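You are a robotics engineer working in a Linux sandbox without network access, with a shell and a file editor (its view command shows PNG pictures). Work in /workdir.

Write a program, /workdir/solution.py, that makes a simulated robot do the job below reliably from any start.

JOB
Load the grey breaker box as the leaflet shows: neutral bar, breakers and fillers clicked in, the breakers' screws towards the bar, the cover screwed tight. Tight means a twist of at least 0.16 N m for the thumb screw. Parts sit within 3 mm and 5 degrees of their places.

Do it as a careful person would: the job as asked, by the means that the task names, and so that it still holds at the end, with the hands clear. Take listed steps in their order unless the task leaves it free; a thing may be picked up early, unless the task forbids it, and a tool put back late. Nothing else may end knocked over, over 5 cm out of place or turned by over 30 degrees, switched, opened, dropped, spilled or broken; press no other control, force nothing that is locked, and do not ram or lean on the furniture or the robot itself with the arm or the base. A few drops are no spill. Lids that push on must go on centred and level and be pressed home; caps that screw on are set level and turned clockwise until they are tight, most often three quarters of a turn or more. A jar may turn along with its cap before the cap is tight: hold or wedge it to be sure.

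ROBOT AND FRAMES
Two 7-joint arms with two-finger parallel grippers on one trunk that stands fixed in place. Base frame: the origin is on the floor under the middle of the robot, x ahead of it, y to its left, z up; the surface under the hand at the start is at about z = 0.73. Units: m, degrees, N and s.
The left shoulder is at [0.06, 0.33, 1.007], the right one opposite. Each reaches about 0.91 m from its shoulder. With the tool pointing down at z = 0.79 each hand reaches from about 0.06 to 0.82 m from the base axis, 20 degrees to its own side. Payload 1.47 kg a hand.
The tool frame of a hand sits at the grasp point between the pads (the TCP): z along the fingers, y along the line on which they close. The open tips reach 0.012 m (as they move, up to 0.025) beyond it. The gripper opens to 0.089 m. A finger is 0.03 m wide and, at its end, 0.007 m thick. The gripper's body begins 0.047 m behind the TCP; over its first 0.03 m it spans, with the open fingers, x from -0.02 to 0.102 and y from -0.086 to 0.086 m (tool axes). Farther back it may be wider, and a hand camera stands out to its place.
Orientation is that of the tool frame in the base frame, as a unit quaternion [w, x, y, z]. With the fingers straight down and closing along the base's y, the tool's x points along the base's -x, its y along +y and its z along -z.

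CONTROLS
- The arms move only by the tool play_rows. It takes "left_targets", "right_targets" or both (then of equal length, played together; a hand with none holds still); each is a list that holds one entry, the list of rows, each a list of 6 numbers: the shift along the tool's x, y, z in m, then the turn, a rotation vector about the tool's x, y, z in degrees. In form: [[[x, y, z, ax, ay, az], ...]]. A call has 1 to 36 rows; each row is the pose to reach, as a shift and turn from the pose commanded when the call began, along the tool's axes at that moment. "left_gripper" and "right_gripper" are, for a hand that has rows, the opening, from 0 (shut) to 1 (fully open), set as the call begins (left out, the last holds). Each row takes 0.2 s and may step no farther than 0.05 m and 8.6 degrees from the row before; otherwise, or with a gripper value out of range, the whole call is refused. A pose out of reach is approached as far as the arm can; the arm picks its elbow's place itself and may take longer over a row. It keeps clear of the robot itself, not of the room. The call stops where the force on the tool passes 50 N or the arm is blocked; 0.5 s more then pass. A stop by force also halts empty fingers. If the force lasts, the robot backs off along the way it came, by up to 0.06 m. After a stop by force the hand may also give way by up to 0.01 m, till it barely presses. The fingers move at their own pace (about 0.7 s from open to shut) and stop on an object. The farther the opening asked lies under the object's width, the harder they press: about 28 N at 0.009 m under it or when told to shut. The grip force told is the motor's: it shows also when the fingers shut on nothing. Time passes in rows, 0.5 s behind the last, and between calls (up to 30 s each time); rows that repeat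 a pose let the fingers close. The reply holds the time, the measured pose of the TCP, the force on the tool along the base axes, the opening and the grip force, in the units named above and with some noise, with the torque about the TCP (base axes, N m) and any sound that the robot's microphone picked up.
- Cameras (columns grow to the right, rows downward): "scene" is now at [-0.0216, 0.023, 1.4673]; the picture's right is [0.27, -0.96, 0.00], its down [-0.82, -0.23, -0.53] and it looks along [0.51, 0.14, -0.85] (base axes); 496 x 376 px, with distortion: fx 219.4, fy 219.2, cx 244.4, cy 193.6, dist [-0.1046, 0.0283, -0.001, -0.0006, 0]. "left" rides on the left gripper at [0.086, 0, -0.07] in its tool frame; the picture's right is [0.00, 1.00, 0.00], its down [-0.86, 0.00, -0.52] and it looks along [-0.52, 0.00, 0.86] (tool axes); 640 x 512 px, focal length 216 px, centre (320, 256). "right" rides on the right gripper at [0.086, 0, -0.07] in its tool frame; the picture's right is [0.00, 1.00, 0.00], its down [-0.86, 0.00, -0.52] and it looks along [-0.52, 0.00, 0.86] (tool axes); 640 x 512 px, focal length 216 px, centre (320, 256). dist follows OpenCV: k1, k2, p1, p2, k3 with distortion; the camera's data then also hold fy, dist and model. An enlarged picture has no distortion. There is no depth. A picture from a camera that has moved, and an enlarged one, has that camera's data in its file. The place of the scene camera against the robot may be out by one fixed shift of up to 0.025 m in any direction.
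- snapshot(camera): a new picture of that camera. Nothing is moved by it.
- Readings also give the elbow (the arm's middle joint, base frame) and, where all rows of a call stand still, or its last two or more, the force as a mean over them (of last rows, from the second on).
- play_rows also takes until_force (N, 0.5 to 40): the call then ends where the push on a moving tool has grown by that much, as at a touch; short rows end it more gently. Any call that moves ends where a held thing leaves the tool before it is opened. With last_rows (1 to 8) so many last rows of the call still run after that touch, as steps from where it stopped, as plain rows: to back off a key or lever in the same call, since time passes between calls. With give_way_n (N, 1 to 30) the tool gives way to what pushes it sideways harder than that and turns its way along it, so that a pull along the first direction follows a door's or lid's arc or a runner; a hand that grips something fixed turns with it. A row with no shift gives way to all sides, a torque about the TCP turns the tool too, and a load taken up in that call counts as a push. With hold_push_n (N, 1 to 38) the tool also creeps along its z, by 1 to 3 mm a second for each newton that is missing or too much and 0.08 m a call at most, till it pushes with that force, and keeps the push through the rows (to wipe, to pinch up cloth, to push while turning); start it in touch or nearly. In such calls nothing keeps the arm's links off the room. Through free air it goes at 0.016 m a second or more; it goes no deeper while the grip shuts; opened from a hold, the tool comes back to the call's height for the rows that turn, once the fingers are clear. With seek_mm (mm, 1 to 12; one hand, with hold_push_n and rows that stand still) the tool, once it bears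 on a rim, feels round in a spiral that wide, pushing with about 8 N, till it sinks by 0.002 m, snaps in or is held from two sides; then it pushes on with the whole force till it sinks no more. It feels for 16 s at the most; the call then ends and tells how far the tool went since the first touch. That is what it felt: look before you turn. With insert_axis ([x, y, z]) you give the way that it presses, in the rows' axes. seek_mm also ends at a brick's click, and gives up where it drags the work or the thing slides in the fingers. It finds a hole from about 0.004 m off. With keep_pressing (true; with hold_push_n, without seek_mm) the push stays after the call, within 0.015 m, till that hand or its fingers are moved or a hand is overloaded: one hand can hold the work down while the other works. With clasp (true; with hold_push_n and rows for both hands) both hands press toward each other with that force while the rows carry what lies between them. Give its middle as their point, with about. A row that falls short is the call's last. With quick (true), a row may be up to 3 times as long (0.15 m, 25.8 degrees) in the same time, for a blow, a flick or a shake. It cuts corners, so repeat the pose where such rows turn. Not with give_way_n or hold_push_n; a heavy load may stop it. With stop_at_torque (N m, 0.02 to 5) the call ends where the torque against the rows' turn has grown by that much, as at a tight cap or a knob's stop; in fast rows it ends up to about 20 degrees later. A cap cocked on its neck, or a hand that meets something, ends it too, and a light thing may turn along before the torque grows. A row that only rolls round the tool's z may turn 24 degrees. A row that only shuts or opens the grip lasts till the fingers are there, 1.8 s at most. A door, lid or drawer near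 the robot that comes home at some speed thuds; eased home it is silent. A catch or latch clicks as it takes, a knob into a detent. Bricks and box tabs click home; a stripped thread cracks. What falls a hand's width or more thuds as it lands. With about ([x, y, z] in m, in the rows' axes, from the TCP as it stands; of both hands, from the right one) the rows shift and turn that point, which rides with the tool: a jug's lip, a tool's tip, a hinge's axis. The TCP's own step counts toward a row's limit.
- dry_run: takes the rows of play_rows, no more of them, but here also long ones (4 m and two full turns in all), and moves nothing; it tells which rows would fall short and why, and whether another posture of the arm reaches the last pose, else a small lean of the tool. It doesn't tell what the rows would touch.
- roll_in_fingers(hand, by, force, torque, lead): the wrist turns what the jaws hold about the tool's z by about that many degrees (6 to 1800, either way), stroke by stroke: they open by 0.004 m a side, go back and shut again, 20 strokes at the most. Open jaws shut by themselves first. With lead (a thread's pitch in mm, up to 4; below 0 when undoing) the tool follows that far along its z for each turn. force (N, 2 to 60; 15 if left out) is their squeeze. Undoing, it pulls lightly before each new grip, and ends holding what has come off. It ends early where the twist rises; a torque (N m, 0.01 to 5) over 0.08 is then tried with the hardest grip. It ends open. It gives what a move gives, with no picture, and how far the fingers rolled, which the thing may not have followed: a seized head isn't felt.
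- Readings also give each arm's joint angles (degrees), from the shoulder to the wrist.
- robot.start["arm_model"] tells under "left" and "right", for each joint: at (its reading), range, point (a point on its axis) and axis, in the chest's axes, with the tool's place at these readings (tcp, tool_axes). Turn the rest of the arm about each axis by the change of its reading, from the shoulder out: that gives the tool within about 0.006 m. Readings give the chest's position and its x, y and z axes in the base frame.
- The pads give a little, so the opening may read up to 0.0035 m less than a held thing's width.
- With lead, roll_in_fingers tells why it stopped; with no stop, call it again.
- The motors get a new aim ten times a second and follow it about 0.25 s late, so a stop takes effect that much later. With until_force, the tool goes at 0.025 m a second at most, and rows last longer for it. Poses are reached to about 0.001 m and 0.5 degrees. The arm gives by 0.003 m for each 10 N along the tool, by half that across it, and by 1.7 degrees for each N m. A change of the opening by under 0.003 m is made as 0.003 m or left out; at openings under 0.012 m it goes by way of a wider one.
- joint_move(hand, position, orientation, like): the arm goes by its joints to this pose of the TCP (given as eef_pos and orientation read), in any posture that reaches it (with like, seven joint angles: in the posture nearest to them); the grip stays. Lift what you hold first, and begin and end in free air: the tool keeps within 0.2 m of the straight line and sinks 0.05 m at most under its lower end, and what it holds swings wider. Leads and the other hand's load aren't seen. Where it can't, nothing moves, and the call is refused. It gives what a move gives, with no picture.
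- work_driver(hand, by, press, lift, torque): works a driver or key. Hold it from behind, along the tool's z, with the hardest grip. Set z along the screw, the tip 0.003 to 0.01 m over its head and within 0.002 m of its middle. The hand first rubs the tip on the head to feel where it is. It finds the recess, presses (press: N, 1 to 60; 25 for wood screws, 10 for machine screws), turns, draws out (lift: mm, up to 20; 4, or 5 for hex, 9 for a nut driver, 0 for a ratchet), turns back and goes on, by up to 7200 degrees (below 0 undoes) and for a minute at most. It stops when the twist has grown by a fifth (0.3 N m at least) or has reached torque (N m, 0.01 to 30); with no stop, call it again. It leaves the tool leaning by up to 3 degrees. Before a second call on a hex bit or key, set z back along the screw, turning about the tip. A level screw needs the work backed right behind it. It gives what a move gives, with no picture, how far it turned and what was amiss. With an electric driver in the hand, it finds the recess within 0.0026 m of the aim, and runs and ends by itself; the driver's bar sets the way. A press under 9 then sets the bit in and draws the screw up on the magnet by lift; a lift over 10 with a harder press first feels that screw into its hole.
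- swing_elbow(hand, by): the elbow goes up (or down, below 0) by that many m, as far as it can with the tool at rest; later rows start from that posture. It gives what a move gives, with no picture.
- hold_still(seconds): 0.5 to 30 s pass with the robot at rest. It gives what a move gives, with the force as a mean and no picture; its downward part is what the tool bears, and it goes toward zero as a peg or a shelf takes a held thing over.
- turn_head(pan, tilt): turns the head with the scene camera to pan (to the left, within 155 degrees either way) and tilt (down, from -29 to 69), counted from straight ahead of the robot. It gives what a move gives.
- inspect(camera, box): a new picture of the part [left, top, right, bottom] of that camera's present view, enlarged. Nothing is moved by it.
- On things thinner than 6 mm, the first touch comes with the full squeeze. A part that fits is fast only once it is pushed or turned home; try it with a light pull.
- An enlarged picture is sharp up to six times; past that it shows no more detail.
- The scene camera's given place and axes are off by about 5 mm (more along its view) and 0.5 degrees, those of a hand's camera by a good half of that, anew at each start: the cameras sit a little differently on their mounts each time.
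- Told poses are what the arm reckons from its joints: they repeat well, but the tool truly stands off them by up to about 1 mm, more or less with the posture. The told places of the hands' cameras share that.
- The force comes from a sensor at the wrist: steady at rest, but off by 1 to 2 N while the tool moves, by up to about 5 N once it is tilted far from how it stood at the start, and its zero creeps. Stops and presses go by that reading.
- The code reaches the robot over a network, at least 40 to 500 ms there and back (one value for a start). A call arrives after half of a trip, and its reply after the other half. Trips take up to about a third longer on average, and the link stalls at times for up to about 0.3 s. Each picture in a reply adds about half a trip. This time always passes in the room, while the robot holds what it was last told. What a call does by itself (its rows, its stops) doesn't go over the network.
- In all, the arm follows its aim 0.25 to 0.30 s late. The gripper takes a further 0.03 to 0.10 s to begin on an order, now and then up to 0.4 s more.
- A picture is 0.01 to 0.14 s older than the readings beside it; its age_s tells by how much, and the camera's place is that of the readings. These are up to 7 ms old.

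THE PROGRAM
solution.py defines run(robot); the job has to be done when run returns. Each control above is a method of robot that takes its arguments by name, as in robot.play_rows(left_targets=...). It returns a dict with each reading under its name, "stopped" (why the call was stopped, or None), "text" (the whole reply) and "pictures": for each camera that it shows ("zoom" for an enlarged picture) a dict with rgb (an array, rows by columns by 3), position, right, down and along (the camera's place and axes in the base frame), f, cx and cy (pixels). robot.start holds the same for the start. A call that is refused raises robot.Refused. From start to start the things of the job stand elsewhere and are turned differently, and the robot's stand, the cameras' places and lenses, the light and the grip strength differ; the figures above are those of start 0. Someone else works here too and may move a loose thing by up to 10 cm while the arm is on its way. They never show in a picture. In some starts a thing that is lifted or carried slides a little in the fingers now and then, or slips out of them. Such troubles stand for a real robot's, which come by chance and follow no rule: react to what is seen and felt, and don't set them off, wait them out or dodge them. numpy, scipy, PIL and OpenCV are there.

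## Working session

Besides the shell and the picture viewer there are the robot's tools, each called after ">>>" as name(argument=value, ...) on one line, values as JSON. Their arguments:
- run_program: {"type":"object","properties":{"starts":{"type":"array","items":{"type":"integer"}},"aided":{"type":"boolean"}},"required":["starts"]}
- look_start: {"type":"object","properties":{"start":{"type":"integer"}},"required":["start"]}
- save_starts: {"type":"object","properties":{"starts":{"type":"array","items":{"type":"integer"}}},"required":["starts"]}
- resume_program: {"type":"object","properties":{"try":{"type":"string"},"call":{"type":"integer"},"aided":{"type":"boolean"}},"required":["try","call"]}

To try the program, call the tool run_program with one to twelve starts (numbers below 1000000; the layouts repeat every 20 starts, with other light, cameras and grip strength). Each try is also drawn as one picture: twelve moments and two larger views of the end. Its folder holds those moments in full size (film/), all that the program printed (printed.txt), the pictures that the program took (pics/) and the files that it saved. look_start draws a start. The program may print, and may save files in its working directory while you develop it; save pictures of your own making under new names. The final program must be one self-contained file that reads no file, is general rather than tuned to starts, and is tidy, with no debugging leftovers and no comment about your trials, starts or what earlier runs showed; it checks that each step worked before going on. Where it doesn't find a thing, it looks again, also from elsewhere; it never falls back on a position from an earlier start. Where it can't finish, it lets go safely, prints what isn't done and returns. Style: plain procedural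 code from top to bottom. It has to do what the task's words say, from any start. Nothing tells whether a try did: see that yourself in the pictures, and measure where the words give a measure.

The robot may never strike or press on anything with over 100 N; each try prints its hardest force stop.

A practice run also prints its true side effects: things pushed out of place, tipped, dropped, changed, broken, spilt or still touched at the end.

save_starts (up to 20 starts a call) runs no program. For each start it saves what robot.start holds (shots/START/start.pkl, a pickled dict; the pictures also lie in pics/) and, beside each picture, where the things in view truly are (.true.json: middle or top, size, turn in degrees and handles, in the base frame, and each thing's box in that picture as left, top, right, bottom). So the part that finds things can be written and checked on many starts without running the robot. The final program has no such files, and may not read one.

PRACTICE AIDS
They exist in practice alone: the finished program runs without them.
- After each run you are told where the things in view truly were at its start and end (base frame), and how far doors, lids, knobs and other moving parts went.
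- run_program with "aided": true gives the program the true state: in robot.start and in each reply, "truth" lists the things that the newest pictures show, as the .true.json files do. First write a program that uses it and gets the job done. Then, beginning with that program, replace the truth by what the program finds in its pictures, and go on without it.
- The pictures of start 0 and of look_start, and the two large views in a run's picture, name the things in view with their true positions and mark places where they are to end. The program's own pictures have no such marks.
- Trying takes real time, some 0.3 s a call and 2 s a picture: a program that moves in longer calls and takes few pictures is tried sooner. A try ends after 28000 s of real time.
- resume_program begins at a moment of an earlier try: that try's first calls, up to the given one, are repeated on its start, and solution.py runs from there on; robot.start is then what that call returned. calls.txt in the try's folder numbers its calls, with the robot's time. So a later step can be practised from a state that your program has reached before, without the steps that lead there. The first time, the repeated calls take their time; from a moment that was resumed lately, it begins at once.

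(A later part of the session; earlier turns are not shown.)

```bash
cd /workdir; cat src/d_clearance.py src/e_motion.py src/f_looking.py src/h_world.py src/i_grasps.py
```

```text
# ---------------------------------------------------------------- keeping clear

def boxes_of(scene):
    """The plain boxes of (shape, pose) pairs: their middles, axes and half sizes."""
    return (np.vstack([carry(pose, form["box middles"]) for form, pose in scene]),
            np.vstack([np.tile(pose[:3, :3], (len(form["box middles"]), 1, 1)) for form, pose in scene]),
            np.vstack([form["box halves"] for form, _ in scene]))


def clearance(form, poses, scene, limit=0.012):
    """For each pose of the shape, its least gap to the scene (below 0: they overlap), up to limit."""
    poses = np.reshape(poses, (-1, 4, 4))
    result = np.full(len(poses), limit)
    if not scene or not len(poses):
        return result
    middles, axes, halves = boxes_of(scene)
    for own_middle, own_half in zip(form["box middles"], form["box halves"]):
        offsets = middles[None] - (poses[:, :3, :3] @ own_middle + poses[:, :3, 3])[:, None]
        theirs = np.einsum("pbi,bij->pbj", offsets, axes)
        near = (np.abs(theirs) - halves).max(2) < np.linalg.norm(own_half) + limit
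        which, box = np.nonzero(near & (result > -0.003)[:, None])
        own = np.einsum("ni,nij->nj", offsets[which, box], poses[which, :3, :3])
        cosines = np.swapaxes(poses[which, :3, :3], 1, 2) @ axes[box]
        sizes, other = np.abs(cosines), halves[box]
        gaps = np.maximum((np.abs(own) - own_half - np.einsum("nij,nj->ni", sizes, other)).max(1),
                          (np.abs(theirs[which, box]) - other - own_half @ sizes).max(1))
        for i, j in np.ndindex(3, 3):
            i1, i2, j1, j2 = (i + 1) % 3, (i + 2) % 3, (j + 1) % 3, (j + 2) % 3
            gap = (np.abs(own[:, i2] * cosines[:, i1, j] - own[:, i1] * cosines[:, i2, j])
                   - own_half[i1] * sizes[:, i2, j] - own_half[i2] * sizes[:, i1, j]
                   - other[:, j1] * sizes[:, i, j2] - other[:, j2] * sizes[:, i, j1])
            sine = np.sqrt(np.maximum(1 - cosines[:, i, j] ** 2, 1e-9))
            gaps = np.where(sine > 0.05, np.maximum(gaps, gap / sine), gaps)
        np.minimum.at(result, which, gaps)
    return result


# ---------------------------------------------------------------- moving the arms

SHOULDERS = {"left": np.array([0.06, 0.33, 1.007]), "right": np.array([0.06, -0.33, 1.007])}
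FULL_WIDTH = 0.0888


def act(world, control, **arguments):
    reply = getattr(world["robot"], control)(**arguments)
    world["readings"].update(reply)
    world["snaps"] += "snap" in reply["text"]
    return reply


def reading(world, hand, name):
    return np.array(world["readings"][f"{hand}_{name}"])


def tool(world, hand):
    axes = Rotation.from_quat(reading(world, hand, "orientation"), scalar_first=True).as_matrix()
    return frame(axes, reading(world, hand, "eef_pos"))


def wrist_state(hand, poses):
    """About how far the arm is stretched (m) and how its last joint stands (degrees) at these poses."""
    axis = poses[..., :3, 2]
    out = poses[..., :3, 3] - 0.247 * axis - SHOULDERS[hand]
    across = unit(out - (out * axis).sum(-1, keepdims=True) * axis)
    roll = np.arctan2((across * poses[..., :3, 1]).sum(-1), (across * poses[..., :3, 0]).sum(-1))
    return np.linalg.norm(out - 0.076 * across, axis=-1), (SIDE[hand] * np.degrees(roll) + 195) % 360 - 180


def leaning(direction):
    """The least turn that takes the downward direction to this one."""
    axis = np.cross((0.0, 0.0, -1.0), direction)
    return Rotation.from_rotvec(unit(axis) * np.arctan2(np.linalg.norm(axis), -direction[2])).as_matrix()


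def way(start, goal, roll=0.0, step=0.045):
    """Poses along the straight line; the tool rolls the way round that comes nearest to roll."""
    swings = [leaning(pose[:3, 2]) for pose in (start, goal)]
    first, last = (heading(swing.T @ pose[:3, :3] @ DOWN[:3, :3]) for swing, pose in zip(swings, (start, goal)))
    roll += (last - first - roll + 180) % 360 - 180
    swing = rotation_vector(swings[0].T @ swings[1])
    count = int(np.ceil(max(np.linalg.norm(goal[:3, 3] - start[:3, 3]) / step,
                            np.hypot(1.3 * np.degrees(np.linalg.norm(swing)), roll) / 7.5, 1)))
    return [frame(swings[0] @ Rotation.from_rotvec(share * swing).as_matrix(),
                  start[:3, 3] + share * (goal[:3, 3] - start[:3, 3])) @ turn("z", first + share * roll) @ DOWN
            for share in np.arange(1, count + 1) / count]


def roll_to(world, hand, goal):
    """About how far the tool must roll to reach the goal within the range of its last joint."""
    return SIDE[hand] * (wrist_state(hand, goal)[1] - reading(world, hand, "joint angles")[6])


def rows_for(start, poses):
    steps = inverse(start) @ np.array(poses)
    return [np.hstack([steps[:, :3, 3], np.degrees(rotation_vector(steps[:, :3, :3]))]).round(5).tolist()]


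def follow(world, ways, rest=2, **options):
    """Plays the poses given for one hand or both, with some rows of rest. Gives the last reply."""
    length = max(len(poses) for poses in ways.values()) + rest
    ways = {hand: poses + poses[-1:] * (length - len(poses)) for hand, poses in ways.items()}
    for part in np.array_split(np.arange(length), (length + 21) // 22):
        rows = {f"{hand}_targets": rows_for(tool(world, hand), poses[part[0]:part[-1] + 1])
                for hand, poses in ways.items()}
        reply = act(world, "play_rows", **rows, **options)
        if reply["stopped"]:
            break
    return reply


def move(world, goals, step=0.045, **options):
    """Moves one hand or both straight to their goals."""
    return follow(world, {hand: way(tool(world, hand), goal, roll_to(world, hand, goal), step)
                          for hand, goal in goals.items()}, **options)


def set_fingers(world, widths):
    orders = {f"{hand}_gripper": float(np.clip(width / FULL_WIDTH, 0, 1)) for hand, width in widths.items()}
    return act(world, "play_rows", **{f"{hand}_targets": [[[0.0] * 6] * 3] for hand in widths}, **orders)


# ---------------------------------------------------------------- taking pictures

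CAMERA = frame([[0.0, -0.856, -0.517], [1.0, 0.0, 0.0], [0.0, -0.517, 0.856]], (0.086, 0.0, -0.070))


def hand_shapes(world):
    return [(gripper_shape(round(reading(world, hand, "grip_width") / MM)), tool(world, hand)) for hand in HANDS]


def look(world, hand, target=None, radius=0.0):
    """A picture from the hand's camera; with a target, enlarged to the ball of that radius about it."""
    if target is None:
        picture = world["robot"].snapshot(camera=hand)["pictures"][hand]
    else:
        lens = {"camera": tool(world, hand) @ CAMERA @ world["mounts"][hand], "f": world["focus"][hand],
                "centre": np.array([320.0, 256.0])}
        spot, depth = pixels(lens, np.asarray(target))
        half = np.clip(1.3 * radius * lens["f"] * (1 + ((spot - lens["centre"]) ** 2).sum() / lens["f"] ** 2) ** 0.7
                       / max(depth, 0.02), 55, 315) * np.array([1.0, 0.8])
        corner = np.clip(spot - half, 0, 2 * (lens["centre"] - half))
        box = [int(edge) for edge in np.r_[corner, corner + 2 * half]]
        picture = world["robot"].inspect(camera=hand, box=box)["pictures"]["zoom"]
    axes = Rotation.from_matrix(np.c_[picture["right"], picture["down"], picture["along"]]).as_matrix()
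    told = frame(axes, picture["position"])
    return {"rgb": np.asarray(picture["rgb"]), "hand": hand, "told": told, "camera": told @ world["mounts"][hand],
            "f": picture["f"], "centre": np.array([picture["cx"], picture["cy"]]) - 0.5, "blurred": {},
            "hands": hand_shapes(world)}


def hovering(x, y, z, yaw, tip=0.0):
    """The tool pointing down at a point, its camera toward the robot at yaw 0; tip lifts the camera's gaze."""
    return shift(x, y, z) @ turn("z", yaw) @ turn("y", tip) @ DOWN


def first_stops():
    return [(hovering(0.52, left, 0.99, 270, 10), hovering(0.52, right, 0.99, 90, 10))
            for left, right in ((0.16, -0.34), (0.34, -0.17), (0.54, 0.0))]


def board_stops(board):
    """Stops that show the near half of the board from two more sides."""
    def over(along, back, z, yaw, tip):
        x, y, _ = carry(board, (along, back, 0.0))
        return hovering(min(x, 0.56), y, z, yaw, tip)
    pairs = (-0.08, 0.36), (0.10, 0.54), (0.28, 0.72)
    return ([(over(left, -0.17, 0.95, 180, 12), over(right, -0.17, 0.95, 180, 12)) for left, right in pairs]
            + [(over(left, -0.10, 0.95, 90, 8), over(right, -0.10, 0.95, 270, 8))
               for left, right in ((0.20, 0.70), (0.02, 0.52), (-0.16, 0.34))])


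# ---------------------------------------------------------------- what is known about the things

def new_thing(kind, pose=None):
    """state is "loose", "lost", "seated" (in or on the housing) or the hand that holds it."""
    return {"kind": kind, "pose": pose, "state": "lost" if pose is None else "loose"}


def pose_of(world, thing):
    if thing["state"] in HANDS:
        return tool(world, thing["state"]) @ inverse(thing["grip"])
    return world["housing"]["pose"] @ thing["seat"] if thing["state"] == "seated" else thing["pose"]


def middle_of(world, thing):
    return carry(pose_of(world, thing), SHAPES[thing["kind"]]["middle"])


def in_state(world, *states):
    return [thing for thing in world["things"] if thing["state"] in states]


def shapes_of(world, things, *without):
    return [(SHAPES[thing["kind"]], pose_of(world, thing)) for thing in things
            if thing["state"] != "lost" and not any(thing is other for other in without)]


def scene_of(world, *without):
    """The board and all things whose place is known, as (shape, pose) pairs."""
    return [(SHAPES["board"], world["board"])] + shapes_of(world, world["things"], *without)


def small_loose(world):
    return [thing for thing in in_state(world, "loose") if thing["kind"] in MAIN_CLASS]


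def fixtures(world, *without):
    """What the hands must keep clear of, but for the small loose things."""
    large = [thing for thing in in_state(world, "loose") if thing["kind"] not in MAIN_CLASS]
    return ([(GROUND, world["board"]), (SHAPES["board"], world["board"]), (LEAFLET, world["leaflet"])]
            + shapes_of(world, large + in_state(world, "seated"), *without))


# ---------------------------------------------------------------- ways of holding the things

OPEN_BY = 0.012
AXES = {"x": np.array([1.0, 0, 0]), "y": np.array([0, 1.0, 0]), "z": np.array([0, 0, 1.0])}


def family(closing, between, approaches, depth, laterals, tilts, cost=0.0, seats=False):
    """Grasps that close along an axis between two faces (mm), with the fingertips at depth along the approach.

    laterals are places along the third axis, tilts are turns about the closing axis.
    Those that are upright can seat the thing if seats is set.
    """
    found = []
    for name in approaches.split():
        approach = AXES[name[1]] * (1 if name[0] == "+" else -1)
        across = np.abs(np.cross(approach, AXES[closing]))
        width = (between[1] - between[0]) * MM
        for lateral, tilt, side in itertools.product(laterals, np.radians(tilts), (1, -1)):
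            tip = AXES[closing] * np.mean(between) + across * lateral + approach * (depth - 15 * abs(np.sin(tilt)))
            y, z = side * AXES[closing], approach * np.cos(tilt) + across * np.sin(tilt)
            found.append((frame(np.c_[np.cross(y, z), y, z], tip * MM - z * tip_depth(width)), width,
                          cost + abs(tilt), seats and tilt == 0))
    return found


def breaker_grasps(half):
    depth = half - 3 if half < 20 else 6
    return (family("y", span(22), "-z", -48.5, (-6, 6), (-20, 0, 20), seats=True)
            + family("y", span(37.5), "+x -x", depth, (15, 24), (-30, -15, 0, 15, 30))
            + family("y", span(22), "+x -x", depth, (63,), (0, -20), 1.5)
            + family("z", (0, 63.2), "+x -x", depth, (-17,), (0, 20), 1.0)
            + family("z", (0, 45), "+x -x", depth, (40,), (0, -20), 2.0)
            + family("x", span(half), "-z", -38, (-10, 10), (-20, 0, 20), 0.5)
            + family("x", span(half), "+y -y", -15, (16, 28), (0, 25), 0.5))


@functools.cache
def grasps(name):
    """The tool's poses in the thing's frame, the widths, the costs and which of them can seat it."""
    if name in BREAKERS:
        found = breaker_grasps(25.1 if name == "green" else 12.4)
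    elif name == "bar":
        found = (family("y", span(5), "-z", -5, (-12, 0, 12), (0,), seats=True)
                 + family("z", (0, 17), "+y -y", 3.5, (-36, -20, 20, 36), (-30, -15, 0, 15, 30))
                 + family("y", span(5), "+z", 14, (-36, 36), (-30, 0, 30), 0.5)
                 + family("y", span(5), "-z", -4, (-36, 36), (-30, 0, 30), 0.5))
    elif name == "filler":
        found = (family("y", span(13.9), "-z", -19.5, (0,), (-25, 0, 25), seats=True)
                 + family("x", span(7), "-z", -13, (0,), (-25, 0, 25), 0.5)
                 + family("y", span(26.9), "+x -x", 7, (-1, 6), (-20, 0, 20), 1.0)
                 + family("y", span(26.9), "+z", 12, (0,), (-30, 0, 30), 1.0)
                 + family("x", span(12.2), "+y -y", -10, (-1,), (0, 30), 1.0))
    elif name == "screw":
        found = (family("y", span(11.45), "-z", -14.5, (0,), (0,), seats=True)
                 + family("y", span(2.8), "+x", 6, (-5,), (0, 30), 1.0)
                 + family("y", span(2.8), "+z", 10, (0,), (-45, 0), 1.0))
        found = [(turn("z", yaw) @ pose, *rest) for pose, *rest in found for yaw in range(0, 180, 30)]
    elif name == "housing":
        found = [grasp for wall in ((-85, -81.5), (81.5, 85))
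                 for grasp in family("y", wall, "-z", -44, (0,), (-20, 0, 20))]
    elif name == "cover":
        found = family("y", (SLOT_Y + 23, 89), "-z", -1.2, (0,), (0,))
    else:
        found = family("y", span(25), "-z", -11, (-149, 149), range(-40, 41, 10))
    return tuple(np.array(column) for column in zip(*found))


def opened(width):
    return min(width + OPEN_BY, FULL_WIDTH)


def gripper_gaps(poses, widths, scene, limit=0.012):
    """The clearance of the gripper at each pose, at the opening given for it."""
    sizes, gaps = np.round(np.asarray(widths) / MM).astype(int), np.zeros(len(poses))
    for size in np.unique(sizes):
        gaps[sizes == size] = clearance(gripper_shape(int(size)), poses[sizes == size], scene, limit)
    return gaps


def crowding(gaps, least, ample=0.010):
    return np.where(gaps < least, np.inf, 3 * np.clip((ample - gaps) / (ample - least), 0, 1) ** 2)


def strain(world, hand, poses):
    """What it costs to have the tool at these poses; infinite where it cannot go."""
    stretch, roll = wrist_state(hand, poses)
    cost = 15 * np.maximum(stretch - 0.56, 0) + np.maximum(np.abs(roll) - 100, 0) / 35
    for barred in world["barred"][hand]:
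        near = np.linalg.norm(poses[..., :3, 3] - barred[:3, 3], axis=-1) < 0.04
        alike = (poses[..., :3, :3] * barred[:3, :3]).sum((-1, -2)) > 2.93
        cost = np.where(near & alike, np.inf, cost)
    return np.where(stretch > 0.645, np.inf, cost)


def backed_off(poses):
    """Where the tool waits and looks before it goes in for a grasp."""
    return poses @ shift(z=-0.105)


def working_costs(world, hand, poses, widths, fixed, loose, extra=()):
    """The costs of closing or opening the fingers at these poses, with the ways in and out."""
    cost = np.where(poses[:, 2, 2] > -0.72, np.inf, 2 * (1 + poses[:, 2, 2]))
    cost += np.max([strain(world, hand, place) for place in (poses, backed_off(poses), shift(z=0.085) @ poses,
                                                             *(poses @ step for step in extra))], 0)
    wide = np.minimum(widths + OPEN_BY, FULL_WIDTH)
    checks = [(poses, widths), (poses, wide), *((poses @ step, wide) for step in extra)]
    checks += [(poses @ shift(z=-back), wide) for back in (0.02, 0.05)]
    checks += [(shift(z=up) @ poses, wide) for up in (0.02, 0.05)]
    gaps = np.full(len(poses), 0.012)
    for places, openings in checks:
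        live = np.isfinite(cost) & (gaps >= 0.003)
        gaps[live] = np.min([gaps[live], gripper_gaps(places[live], openings[live], fixed) + 0.0022,
                             gripper_gaps(places[live], openings[live], loose)], 0)
    return cost + crowding(gaps, 0.003)


def meeting_poses(world, hand, own, others):
    """Poses of a thing in the air at which both hands lean in alike, one with its own grasp, one with the others."""
    middle, between = unit(own[:3, 2] + others[:, :3, 2]), unit(own[:3, 2] - others[:, :3, 2])
    wanted = np.c_[(0.0, 0.0, -1.0), (0.0, -SIDE[hand], 0.0), (-SIDE[hand], 0.0, 0.0)]
    axes = wanted @ np.stack([middle, between, np.cross(middle, between)], 1)
    poses = np.tile(np.eye(4), (len(others), 1, 1))
    poses[:, :3, :3] = axes
    poses[:, :3, 3] = world["meeting"] - np.einsum("nij,nj->ni", axes, (own[:3, 3] + others[:, :3, 3]) / 2)
    return poses


def meeting_costs(world, hand, own, width, table):
    """The costs of a handover between a hand with its own grasp and the other hand with each grasp."""
    others, widths, costs, _ = table
    cosines = others[:, :3, 2] @ own[:3, 2]
    poses = meeting_poses(world, hand, own, others)
    cost = np.where(np.abs(cosines) > 0.72, np.inf, 2.0 + costs + np.abs(cosines))
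    cost += strain(world, hand, poses @ own) + strain(world, OTHER[hand], poses @ others)
    live = np.isfinite(cost)
    gaps = gripper_gaps(others[live], np.minimum(widths[live] + OPEN_BY, FULL_WIDTH),
                        [(gripper_shape(round(opened(width) / MM)), own)], 0.016)
    cost[live] += crowding(gaps, 0.005, 0.016)
    return cost


def table_for(thing):
    """The thing's grasps; if it is held, the grip as it is comes last."""
    table = grasps(thing["kind"])
    if thing["state"] not in HANDS:
        return table
    last = thing["grip"], thing["width"], 0.0, thing["seats"]
    return tuple(np.concatenate([column, [entry]]) for column, entry in zip(table, last))


def cheapest(costs, count):
    return [index for index in np.argsort(costs)[:count] if np.isfinite(costs[index])]


def plan(world, thing, goals, seating, ignored=()):
    """The cheapest way to bring a thing to one of the goals, by up to two handovers.

    Gives the cost, the (hand, grasp) pairs in their order and the goal.
    """
    table = poses, widths, costs, seats = table_for(thing)
    fixed, loose = fixtures(world, thing), shapes_of(world, small_loose(world), thing, *ignored)
    strokes = [turn("z", -50), turn("z", 50)] if thing["kind"] == "screw" and seating else []
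    usable = np.flatnonzero(seats | (not seating))
    begin, end, chosen = {}, {}, {}
    for hand in HANDS:
        begin[hand], end[hand] = np.full((2, len(poses)), np.inf)
        if thing["state"] == hand:
            begin[hand][-1] = 0.0
        elif thing["state"] == "loose":
            begin[hand] = costs + working_costs(world, hand, thing["pose"] @ poses, widths, fixed, loose)
        there = (np.array(goals)[:, None] @ poses[usable]).reshape(-1, 4, 4)
        each = working_costs(world, hand, there, np.tile(widths[usable], len(goals)), fixed, loose, strokes)
        each = each.reshape(len(goals), -1) + 0.02 * np.arange(len(goals))[:, None]
        chosen[hand] = np.zeros(len(poses), int)
        end[hand][usable], chosen[hand][usable] = each.min(0), each.argmin(0)
    options = [(begin[hand][k] + end[hand][k], [(hand, k)]) for hand in HANDS
               for k in cheapest(begin[hand] + end[hand], 1)]
    for hand in HANDS if thing["kind"] in MAIN_CLASS and not (options and thing["state"] in HANDS) else ():
        firsts, lasts = cheapest(begin[hand], 16), cheapest(end[hand], 6)
        rows = {k: meeting_costs(world, hand, poses[k], widths[k], table) for k in firsts + lasts if firsts}
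        for first in firsts:
            so_far = begin[hand][first] + rows[first]
            options += [((so_far + end[OTHER[hand]])[k], [(hand, first), (OTHER[hand], k)])
                        for k in cheapest(so_far + end[OTHER[hand]], 1)]
            options += [((so_far + rows[last])[k] + end[hand][last], [(hand, first), (OTHER[hand], k), (hand, last)])
                        for last in lasts for k in cheapest(so_far + rows[last], 1)]
    if not options:
        return np.inf, [], None
    cost, steps = min(options, key=lambda option: option[0])
    return cost, steps, goals[chosen[steps[-1][0]][steps[-1][1]]]


def free_places(world, thing, lies, reserved=(), count=5):
    """Poses in which the thing can be set down, in one of the given lies; the handiest first."""
    form, board = SHAPES[thing["kind"]], world["board"]
    spots = [(x, y, 0.0) for x in np.arange(-0.12, 0.64, 0.015) for y in np.arange(-0.20, 0.05, 0.015)]
    if thing["kind"] in MAIN_CLASS:
        spots += [(x, y, -0.012) for x in (-0.26, 0.77) for y in np.arange(-0.19, 0.05, 0.03)]
    spots = carry(board, spots)
    poses = np.array([[shift(*spot) @ lie for lie in lies] for spot in spots])
    scene = fixtures(world, thing)[1:] + shapes_of(world, small_loose(world), thing) + list(reserved)
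    gaps = clearance(form, poses, scene, 0.035).reshape(poses.shape[:2])
    hovers = np.array([shift(*spot) @ shift(z=0.06) @ DOWN for spot in spots])
    stretch = np.max([wrist_state(hand, hovers)[0] for hand in HANDS], 0)
    cost = 100 * (0.035 - gaps.mean(1)) + 12 * np.maximum(stretch - 0.5, 0)
    cost[gaps.max(1) < 0.010] = np.inf
    places = []
    for _ in range(count):
        for best in cheapest(cost, 1):
            places += list(poses[best][gaps[best] >= max(0.010, gaps[best].max() - 0.012)])
            cost[np.linalg.norm(spots - spots[best], axis=1) < 0.05] = np.inf
    return places
```

```bash
cd /workdir; cat src/j_travel.py src/k_handling.py
```

```text
# ---------------------------------------------------------------- getting about

def least_gaps(world, hand, poses):
    """The clearance of the hand and of what it holds at each pose."""
    poses, (own, other) = np.array(poses), hand_shapes(world)[::int(SIDE[hand])]
    scene = fixtures(world) + shapes_of(world, small_loose(world) + in_state(world, OTHER[hand])) + [other]
    riders = [(own[0], poses)] + [(SHAPES[thing["kind"]], poses @ inverse(thing["grip"]))
                                  for thing in in_state(world, hand)]
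    return np.min([clearance(form, places, scene, 0.015) for form, places in riders], 0)


def within_reach(world, hand, poses):
    rows = rows_for(tool(world, hand), poses[::-(len(poses) // 30 + 1)][::-1])
    return "row " not in world["robot"].dry_run(**{f"{hand}_targets": rows})["text"]


def check_hold(world, hand):
    for thing in in_state(world, hand):
        if reading(world, hand, "grip_width") < thing["width"] - 0.005:
            thing.update(pose=pose_of(world, thing), state="lost")
            raise Mishap(f"the {thing['kind']} has slipped out of the {hand} hand")


def go(world, hand, poses, **options):
    """Follows the poses; being stopped on the way is a mishap."""
    reply = follow(world, {hand: poses}, rest=3, **options)
    check_hold(world, hand)
    if reply["stopped"]:
        raise Mishap(f"the {hand} hand was stopped: {reply['stopped']}")


def go_straight(world, hand, goal, **options):
    go(world, hand, way(tool(world, hand), goal), **options)


def travel(world, hand, goal, onward=()):
    """Takes the hand to the goal, clear of all things, such that it can go on to the onward poses from there."""
    start, roll = tool(world, hand), roll_to(world, hand, goal)
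    rolls = [roll]
    if abs(wrist_state(hand, goal)[1]) > 110:
        rolls.append(roll - 360 * SIDE[hand] * np.sign(wrist_state(hand, goal)[1]))
    least = min(0.012, least_gaps(world, hand, [start, goal]).min() - 0.002)
    for roll, level in itertools.product(rolls, (0.0, 0.92, 0.96, 1.01)):
        up, over = (shift(z=max(level - pose[2, 3], 0)) @ pose for pose in (start, goal))
        legs = [(start, up, 0.0), (up, over, roll), (over, goal, 0.0)]
        if least_gaps(world, hand, [pose for leg in legs for pose in way(*leg, 0.018)]).min() < least:
            continue
        poses = [pose for leg in legs if not np.array_equal(*leg[:2]) for pose in way(*leg)] or [goal]
        if within_reach(world, hand, poses + [pose for leg in zip([goal, *onward], onward) for pose in way(*leg)]):
            go(world, hand, poses)
            distance, angle = apart(tool(world, hand), goal)
            if distance < 0.006 and angle < 3:
                return
            break
    world["barred"][hand].append(goal)
    raise Mishap(f"the {hand} hand finds no way to its goal")


def park(world, hand):
    goal = hovering(0.33, SIDE[hand] * 0.5, 1.0, 180)
    if apart(tool(world, hand), goal)[0] > 0.01:
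        travel(world, hand, goal)


def push_on(world, hand):
    """The upward force on the tool."""
    return reading(world, hand, "contact_force")[2]


def ease_off(world, hand, idle):
    """Raises the tool's aim until it bears no more than the idle force."""
    for _ in range(5):
        excess = push_on(world, hand) - idle
        if excess < 1.5:
            break
        follow(world, {hand: [shift(z=0.0004 * excess) @ tool(world, hand)]})


def lower_to_touch(world, hand, goal):
    """Lowers the tool gently to a little under the goal. Gives how far above it the tool was stopped."""
    move(world, {hand: shift(z=-0.005) @ goal}, step=0.0015, until_force=4)
    check_hold(world, hand)
    return tool(world, hand)[2, 3] - goal[2, 3]


# ---------------------------------------------------------------- looking for the things

def sweep(world, stops):
    """Takes a picture with each empty hand at each stop, given as poses for the left hand and the right."""
    hands, views = [hand for hand in HANDS if not in_state(world, hand)], []
    for poses in stops:
        move(world, {hand: poses[HANDS.index(hand)] for hand in hands}, rest=3)
        views += [look(world, hand) for hand in hands]
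    return views


def levelled(pose, height):
    return shift(*pose[:2, 3], height) @ turn("z", heading(pose))


def locate_large(world, thing, views):
    fittings = [(SHAPES[part["kind"]], part["seat"]) for part in in_state(world, "seated")]
    pose, match = find_large(thing["kind"], views, fittings if thing["kind"] == "housing" else ())
    if match > 0.25:
        thing.update(pose=pose, state="loose")


def locate_small(world, views):
    lost = [thing for thing in in_state(world, "lost") if thing["kind"] in MAIN_CLASS]
    if lost:
        for kind, pose in find_loose([thing["kind"] for thing in lost], views, scene_of(world)):
            thing = next(thing for thing in in_state(world, "lost") if thing["kind"] == kind)
            thing.update(pose=right_way_round(kind, pose, views, scene_of(world), 0.0), state="loose", studied=False)


def calibrate(world, views):
    things = [thing for thing in in_state(world, "loose") if abs(thing["pose"][2, :3]).max() > 0.9999]
    scene = shapes_of(world, things) + scene_of(world, *things)
    world["mounts"], poses = fit_mounts(scene, len(things), views)
    for thing, pose in zip(things, poses):
        thing["pose"] = pose


def survey(world):
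    """Finds the housing, the cover and the board, how the cameras sit, and then the small things."""
    housing, cover, views = world["housing"], world["cover"], []
    for ahead in (0.0, 0.07, -0.08):
        views += sweep(world, [[shift(x=ahead) @ pose for pose in stop] for stop in first_stops()])
        for thing in (housing, cover):
            locate_large(world, thing, views)
        if housing["state"] == cover["state"] == "loose":
            break
    else:
        raise Mishap("the housing and the cover are not both to be seen")
    world["board"] = levelled(cover["pose"], BOARD_Z)
    views += sweep(world, board_stops(world["board"]))
    calibrate(world, views)
    world["board"] = board = levelled(cover["pose"], BOARD_Z)
    locate_small(world, views)
    calibrate(world, views)
    back = carry(inverse(board) @ housing["pose"], SHAPES["housing"]["corners"])[:, 1].max()
    world["leaflet"] = board @ shift(y=max(back, 0.12), z=-0.012) @ turn("x", -27)
    near = carry(board, (0.33, -0.14, 0.0))
    world["meeting"] = np.array([np.clip(near[0], 0.36, 0.48), 0.02, 0.93])


def note_missing(world, views, things):
    """Marks those things as lost that the views do not show where they were. Tells whether there are any."""
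    missing = [thing for thing in things
               if not seen_there(SHAPES[thing["kind"]], thing["pose"], views, scene_of(world, thing))]
    for thing in missing:
        thing["state"] = "lost"
    return bool(missing)


def search(world):
    """Looks over the board again, from more and more sides, until no thing is missing."""
    for hand in HANDS:
        park(world, hand)
    views = []
    for stops in (board_stops(world["board"]), first_stops()):
        views += sweep(world, stops)
        note_missing(world, views, in_state(world, "loose"))
        for thing in in_state(world, "lost"):
            if thing["kind"] not in MAIN_CLASS:
                locate_large(world, thing, views)
        locate_small(world, views)
        if not in_state(world, "lost"):
            break
    world["searched"] = True


def close_up(world, hand, thing, more=0.015):
    return look(world, hand, middle_of(world, thing), SHAPES[thing["kind"]]["radius"] + more)


def check_place(world, thing, views):
    """Brings the pose of a thing that lies loose up to date."""
    form, scene = SHAPES[thing["kind"]], scene_of(world, thing)
    start = thing["pose"]
    if thing["kind"] not in MAIN_CLASS:
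        start = levelled(start, start[2, 3])
    pose, match = fit(form, start, views, scene, ABOUT_RESTING)
    if match < 0.4:
        thing["state"] = "lost"
        raise Mishap(f"the {thing['kind']} is not where it was")
    thing["pose"] = right_way_round(thing["kind"], pose, views, scene, 0.6)


def check_housing(world, views):
    """Brings the housing's pose up to date, by way of the cover once that is on."""
    housing, cover = world["housing"], world["cover"]
    housing["pose"] = levelled(housing["pose"], BOARD_Z)
    if cover["state"] != "seated":
        return check_place(world, housing, views)
    pose, match = fit(SHAPES["cover"], pose_of(world, cover), views, scene_of(world, cover), ABOUT_RESTING)
    if match < 0.4:
        housing["state"] = "lost"
        raise Mishap("the housing is not where it was")
    housing["pose"] = pose @ inverse(cover["seat"])


def check_grip(world, thing, views):
    """Finds how a held thing sits in the fingers: it may have slid along the pads or turned between them."""
    form, scene, own = SHAPES[thing["kind"]], scene_of(world, thing), tool(world, thing["state"])
    prior = stiffness((10, 1, 10), (1, 20, 1), own[:3, :3])
    pose, match = fit(form, pose_of(world, thing), views, scene, prior)
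    if match < 0.55:
        starts = [own @ shift(x, 0, z) @ turn("y", angle) @ inverse(thing["grip"])
                  for x, z in ((0, 0), (0, 0.008), (0.008, 0), (-0.008, 0)) for angle in (-24, -12, 0, 12, 24)]
        other, better = max((fit(form, start, views, scene, prior) for start in starts), key=lambda found: found[1])
        if better > match + 0.12:
            pose, match = other, better
    if match > 0.35:
        if thing["kind"] in BREAKERS:
            pose = right_way_round(thing["kind"], pose, views, scene, 0.5)
        thing["grip"] = inverse(pose) @ own


def study_bar(world, bar):
    """Looks at the bar from both sides to tell on which of them its screws are."""
    middle, views = middle_of(world, bar), []
    hand = min(HANDS, key=lambda hand: np.linalg.norm(SHOULDERS[hand] - middle))
    park(world, OTHER[hand])
    set_fingers(world, {hand: FULL_WIDTH})
    for side in (90, -90):
        stops = np.array([hovering(*middle[:2], 0.88, heading(bar["pose"]) + side + aside) for aside in (0, -35, 35)])
        travel(world, hand, stops[np.argmin(strain(world, hand, stops))])
        views.append(close_up(world, hand, bar))
    check_place(world, bar, views)
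    bar.update(pose=right_way_round("bar", bar["pose"], views, scene_of(world, bar), 0.0), studied=True)


# ---------------------------------------------------------------- taking, passing on and setting down

def same_place(thing, first, second):
    distance, angle = apart(first, second, SHAPES[thing["kind"]]["middle"])
    return distance < 0.004 and angle < 5


def let_go(world, hand, back=0.08):
    """Opens the fingers a little and draws the hand back along them."""
    for thing in in_state(world, hand):
        thing.update(pose=pose_of(world, thing), state="loose")
    set_fingers(world, {hand: opened(reading(world, hand, "grip_width"))})
    go_straight(world, hand, tool(world, hand) @ shift(z=-back))


def close_in(world, hand, thing, index):
    """Goes in from the backed-off pose and grips the thing by that grasp."""
    grasp, width, _, seats = (column[index] for column in grasps(thing["kind"]))
    goal = pose_of(world, thing) @ grasp
    move(world, {hand: backed_off(goal)}, rest=0)
    move(world, {hand: goal}, rest=3, until_force=6)
    if 0.0007 < apart(tool(world, hand), goal)[0] < 0.003:
        move(world, {hand: goal})
    if apart(tool(world, hand), goal)[0] < 0.003:
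        set_fingers(world, {hand: 0.0})
        if -0.004 < reading(world, hand, "grip_width") - width < 0.003:
            thing.update(state=hand, grip=grasp, width=width, seats=seats)
            return
        set_fingers(world, {hand: opened(width)})
    move(world, {hand: backed_off(tool(world, hand))})
    if thing["state"] == "loose":
        thing["state"] = "lost"
    raise Mishap(f"the {hand} hand missed the {thing['kind']}")


def take(world, hand, thing, index):
    """Grips a loose thing after a fresh look. Tells whether it did; not so if the thing lies otherwise than planned."""
    grasp, width = (column[index] for column in grasps(thing["kind"])[:2])
    planned = thing["pose"]
    park(world, OTHER[hand])
    set_fingers(world, {hand: opened(width)})
    travel(world, hand, backed_off(planned @ grasp), [planned @ grasp])
    wide = look(world, hand)
    check_place(world, thing, [close_up(world, hand, thing) if thing["kind"] in MAIN_CLASS else wide])
    about = [other for other in in_state(world, "loose") if other is not thing
             and np.linalg.norm(middle_of(world, other) - (planned @ grasp)[:3, 3]) < 0.2]
    if note_missing(world, [wide], about):
        raise Mishap("the things round about have been moved")
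    if not same_place(thing, planned, thing["pose"]):
        return False
    close_in(world, hand, thing, index)
    return True


def hand_over(world, thing, index):
    """Passes a held thing to the other hand, unless a look shows that it sits otherwise than planned."""
    giver, taker = thing["state"], OTHER[thing["state"]]
    grasp, width = (column[index] for column in grasps(thing["kind"])[:2])
    planned = meeting_poses(world, giver, thing["grip"], grasp[None])[0]
    park(world, taker)
    set_fingers(world, {taker: opened(width)})
    travel(world, giver, planned @ thing["grip"])
    travel(world, taker, backed_off(planned @ grasp), [planned @ grasp])
    act(world, "hold_still", seconds=0.5)
    check_hold(world, giver)
    check_grip(world, thing, [close_up(world, hand, thing) for hand in HANDS])
    if same_place(thing, planned, pose_of(world, thing)):
        close_in(world, taker, thing, index)
        let_go(world, giver, 0.1)
        check_hold(world, taker)


def fetch(world, thing, goals, seating, depth=0):
    """Gets a thing into a hand that can put it at one of the goals. Gives that goal."""
    for _ in range(8):
        if thing["kind"] == "bar" and thing["state"] == "loose" and not thing["studied"]:
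            study_bar(world, thing)
        _, steps, goal = plan(world, thing, goals, seating)
        if not steps and depth < 2:
            make_way(world, thing, goals, seating, depth + 1)
        elif not steps:
            break
        elif thing["state"] == "loose":
            hand, index = steps[0]
            if take(world, hand, thing, index):
                go_straight(world, hand, shift(z=0.085) @ tool(world, hand))
        elif len(steps) > 1:
            hand_over(world, thing, steps[1][1])
        else:
            park(world, OTHER[thing["state"]])
            return goal
    raise Mishap(f"no way is found to bring the {thing['kind']} to its place")


def aside_goals(world, thing, reserved=()):
    lies = resting_poses(thing["kind"])[1:3] if thing["kind"] == "screw" else resting_poses(thing["kind"])[:3]
    if thing["state"] == "loose":
        lies = [max(resting_poses(thing["kind"]), key=lambda lie: lie[2, :3] @ thing["pose"][2, :3])]
        reserved = [*reserved, (SHAPES[thing["kind"]], thing["pose"])]
    return free_places(world, thing, [turn("z", yaw) @ lie for lie in lies for yaw in range(0, 360, 45)], reserved)


def make_way(world, thing, goals, seating, depth):
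    """Where a thing cannot be brought to its goals, moves a neighbour that is in the way, or else the thing."""
    if thing["state"] == "loose":
        distances = [(np.linalg.norm(middle_of(world, other) - middle_of(world, thing)), other)
                     for other in small_loose(world) if other is not thing and other["kind"] != "screw"]
        near = [other for distance, other in sorted(distances, key=lambda pair: pair[0]) if distance < 0.14]
        for ignored in [[other] for other in near] + [near] * bool(near):
            if plan(world, thing, goals, seating, ignored)[1]:
                for other in ignored:
                    if plan(world, other, aside_goals(world, other), False)[1]:
                        return set_down(world, other, aside_goals(world, other), depth)
    set_down(world, thing, aside_goals(world, thing), depth)


def set_down(world, thing, goals, depth=0):
    """Brings a thing to one of the goals and leaves it there."""
    if not goals:
        raise Mishap(f"there is no room for the {thing['kind']}")
    goal = fetch(world, thing, goals, False, depth)
    hand = thing["state"]
    travel(world, hand, shift(z=0.085) @ goal @ thing["grip"], [goal @ thing["grip"]])
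    if thing["kind"] in MAIN_CLASS:
        check_grip(world, thing, [close_up(world, hand, thing)])
    idle = push_on(world, hand)
    go_straight(world, hand, shift(z=0.075) @ goal @ thing["grip"])
    move(world, {hand: shift(z=0.008) @ goal @ thing["grip"]}, until_force=6)
    height = lower_to_touch(world, hand, goal @ thing["grip"])
    ease_off(world, hand, idle)
    if height > 0.006:
        go_straight(world, hand, shift(z=0.08) @ tool(world, hand))
        raise Mishap(f"something lies where the {thing['kind']} was to go")
    let_go(world, hand)
    thing["pose"] = goal
```

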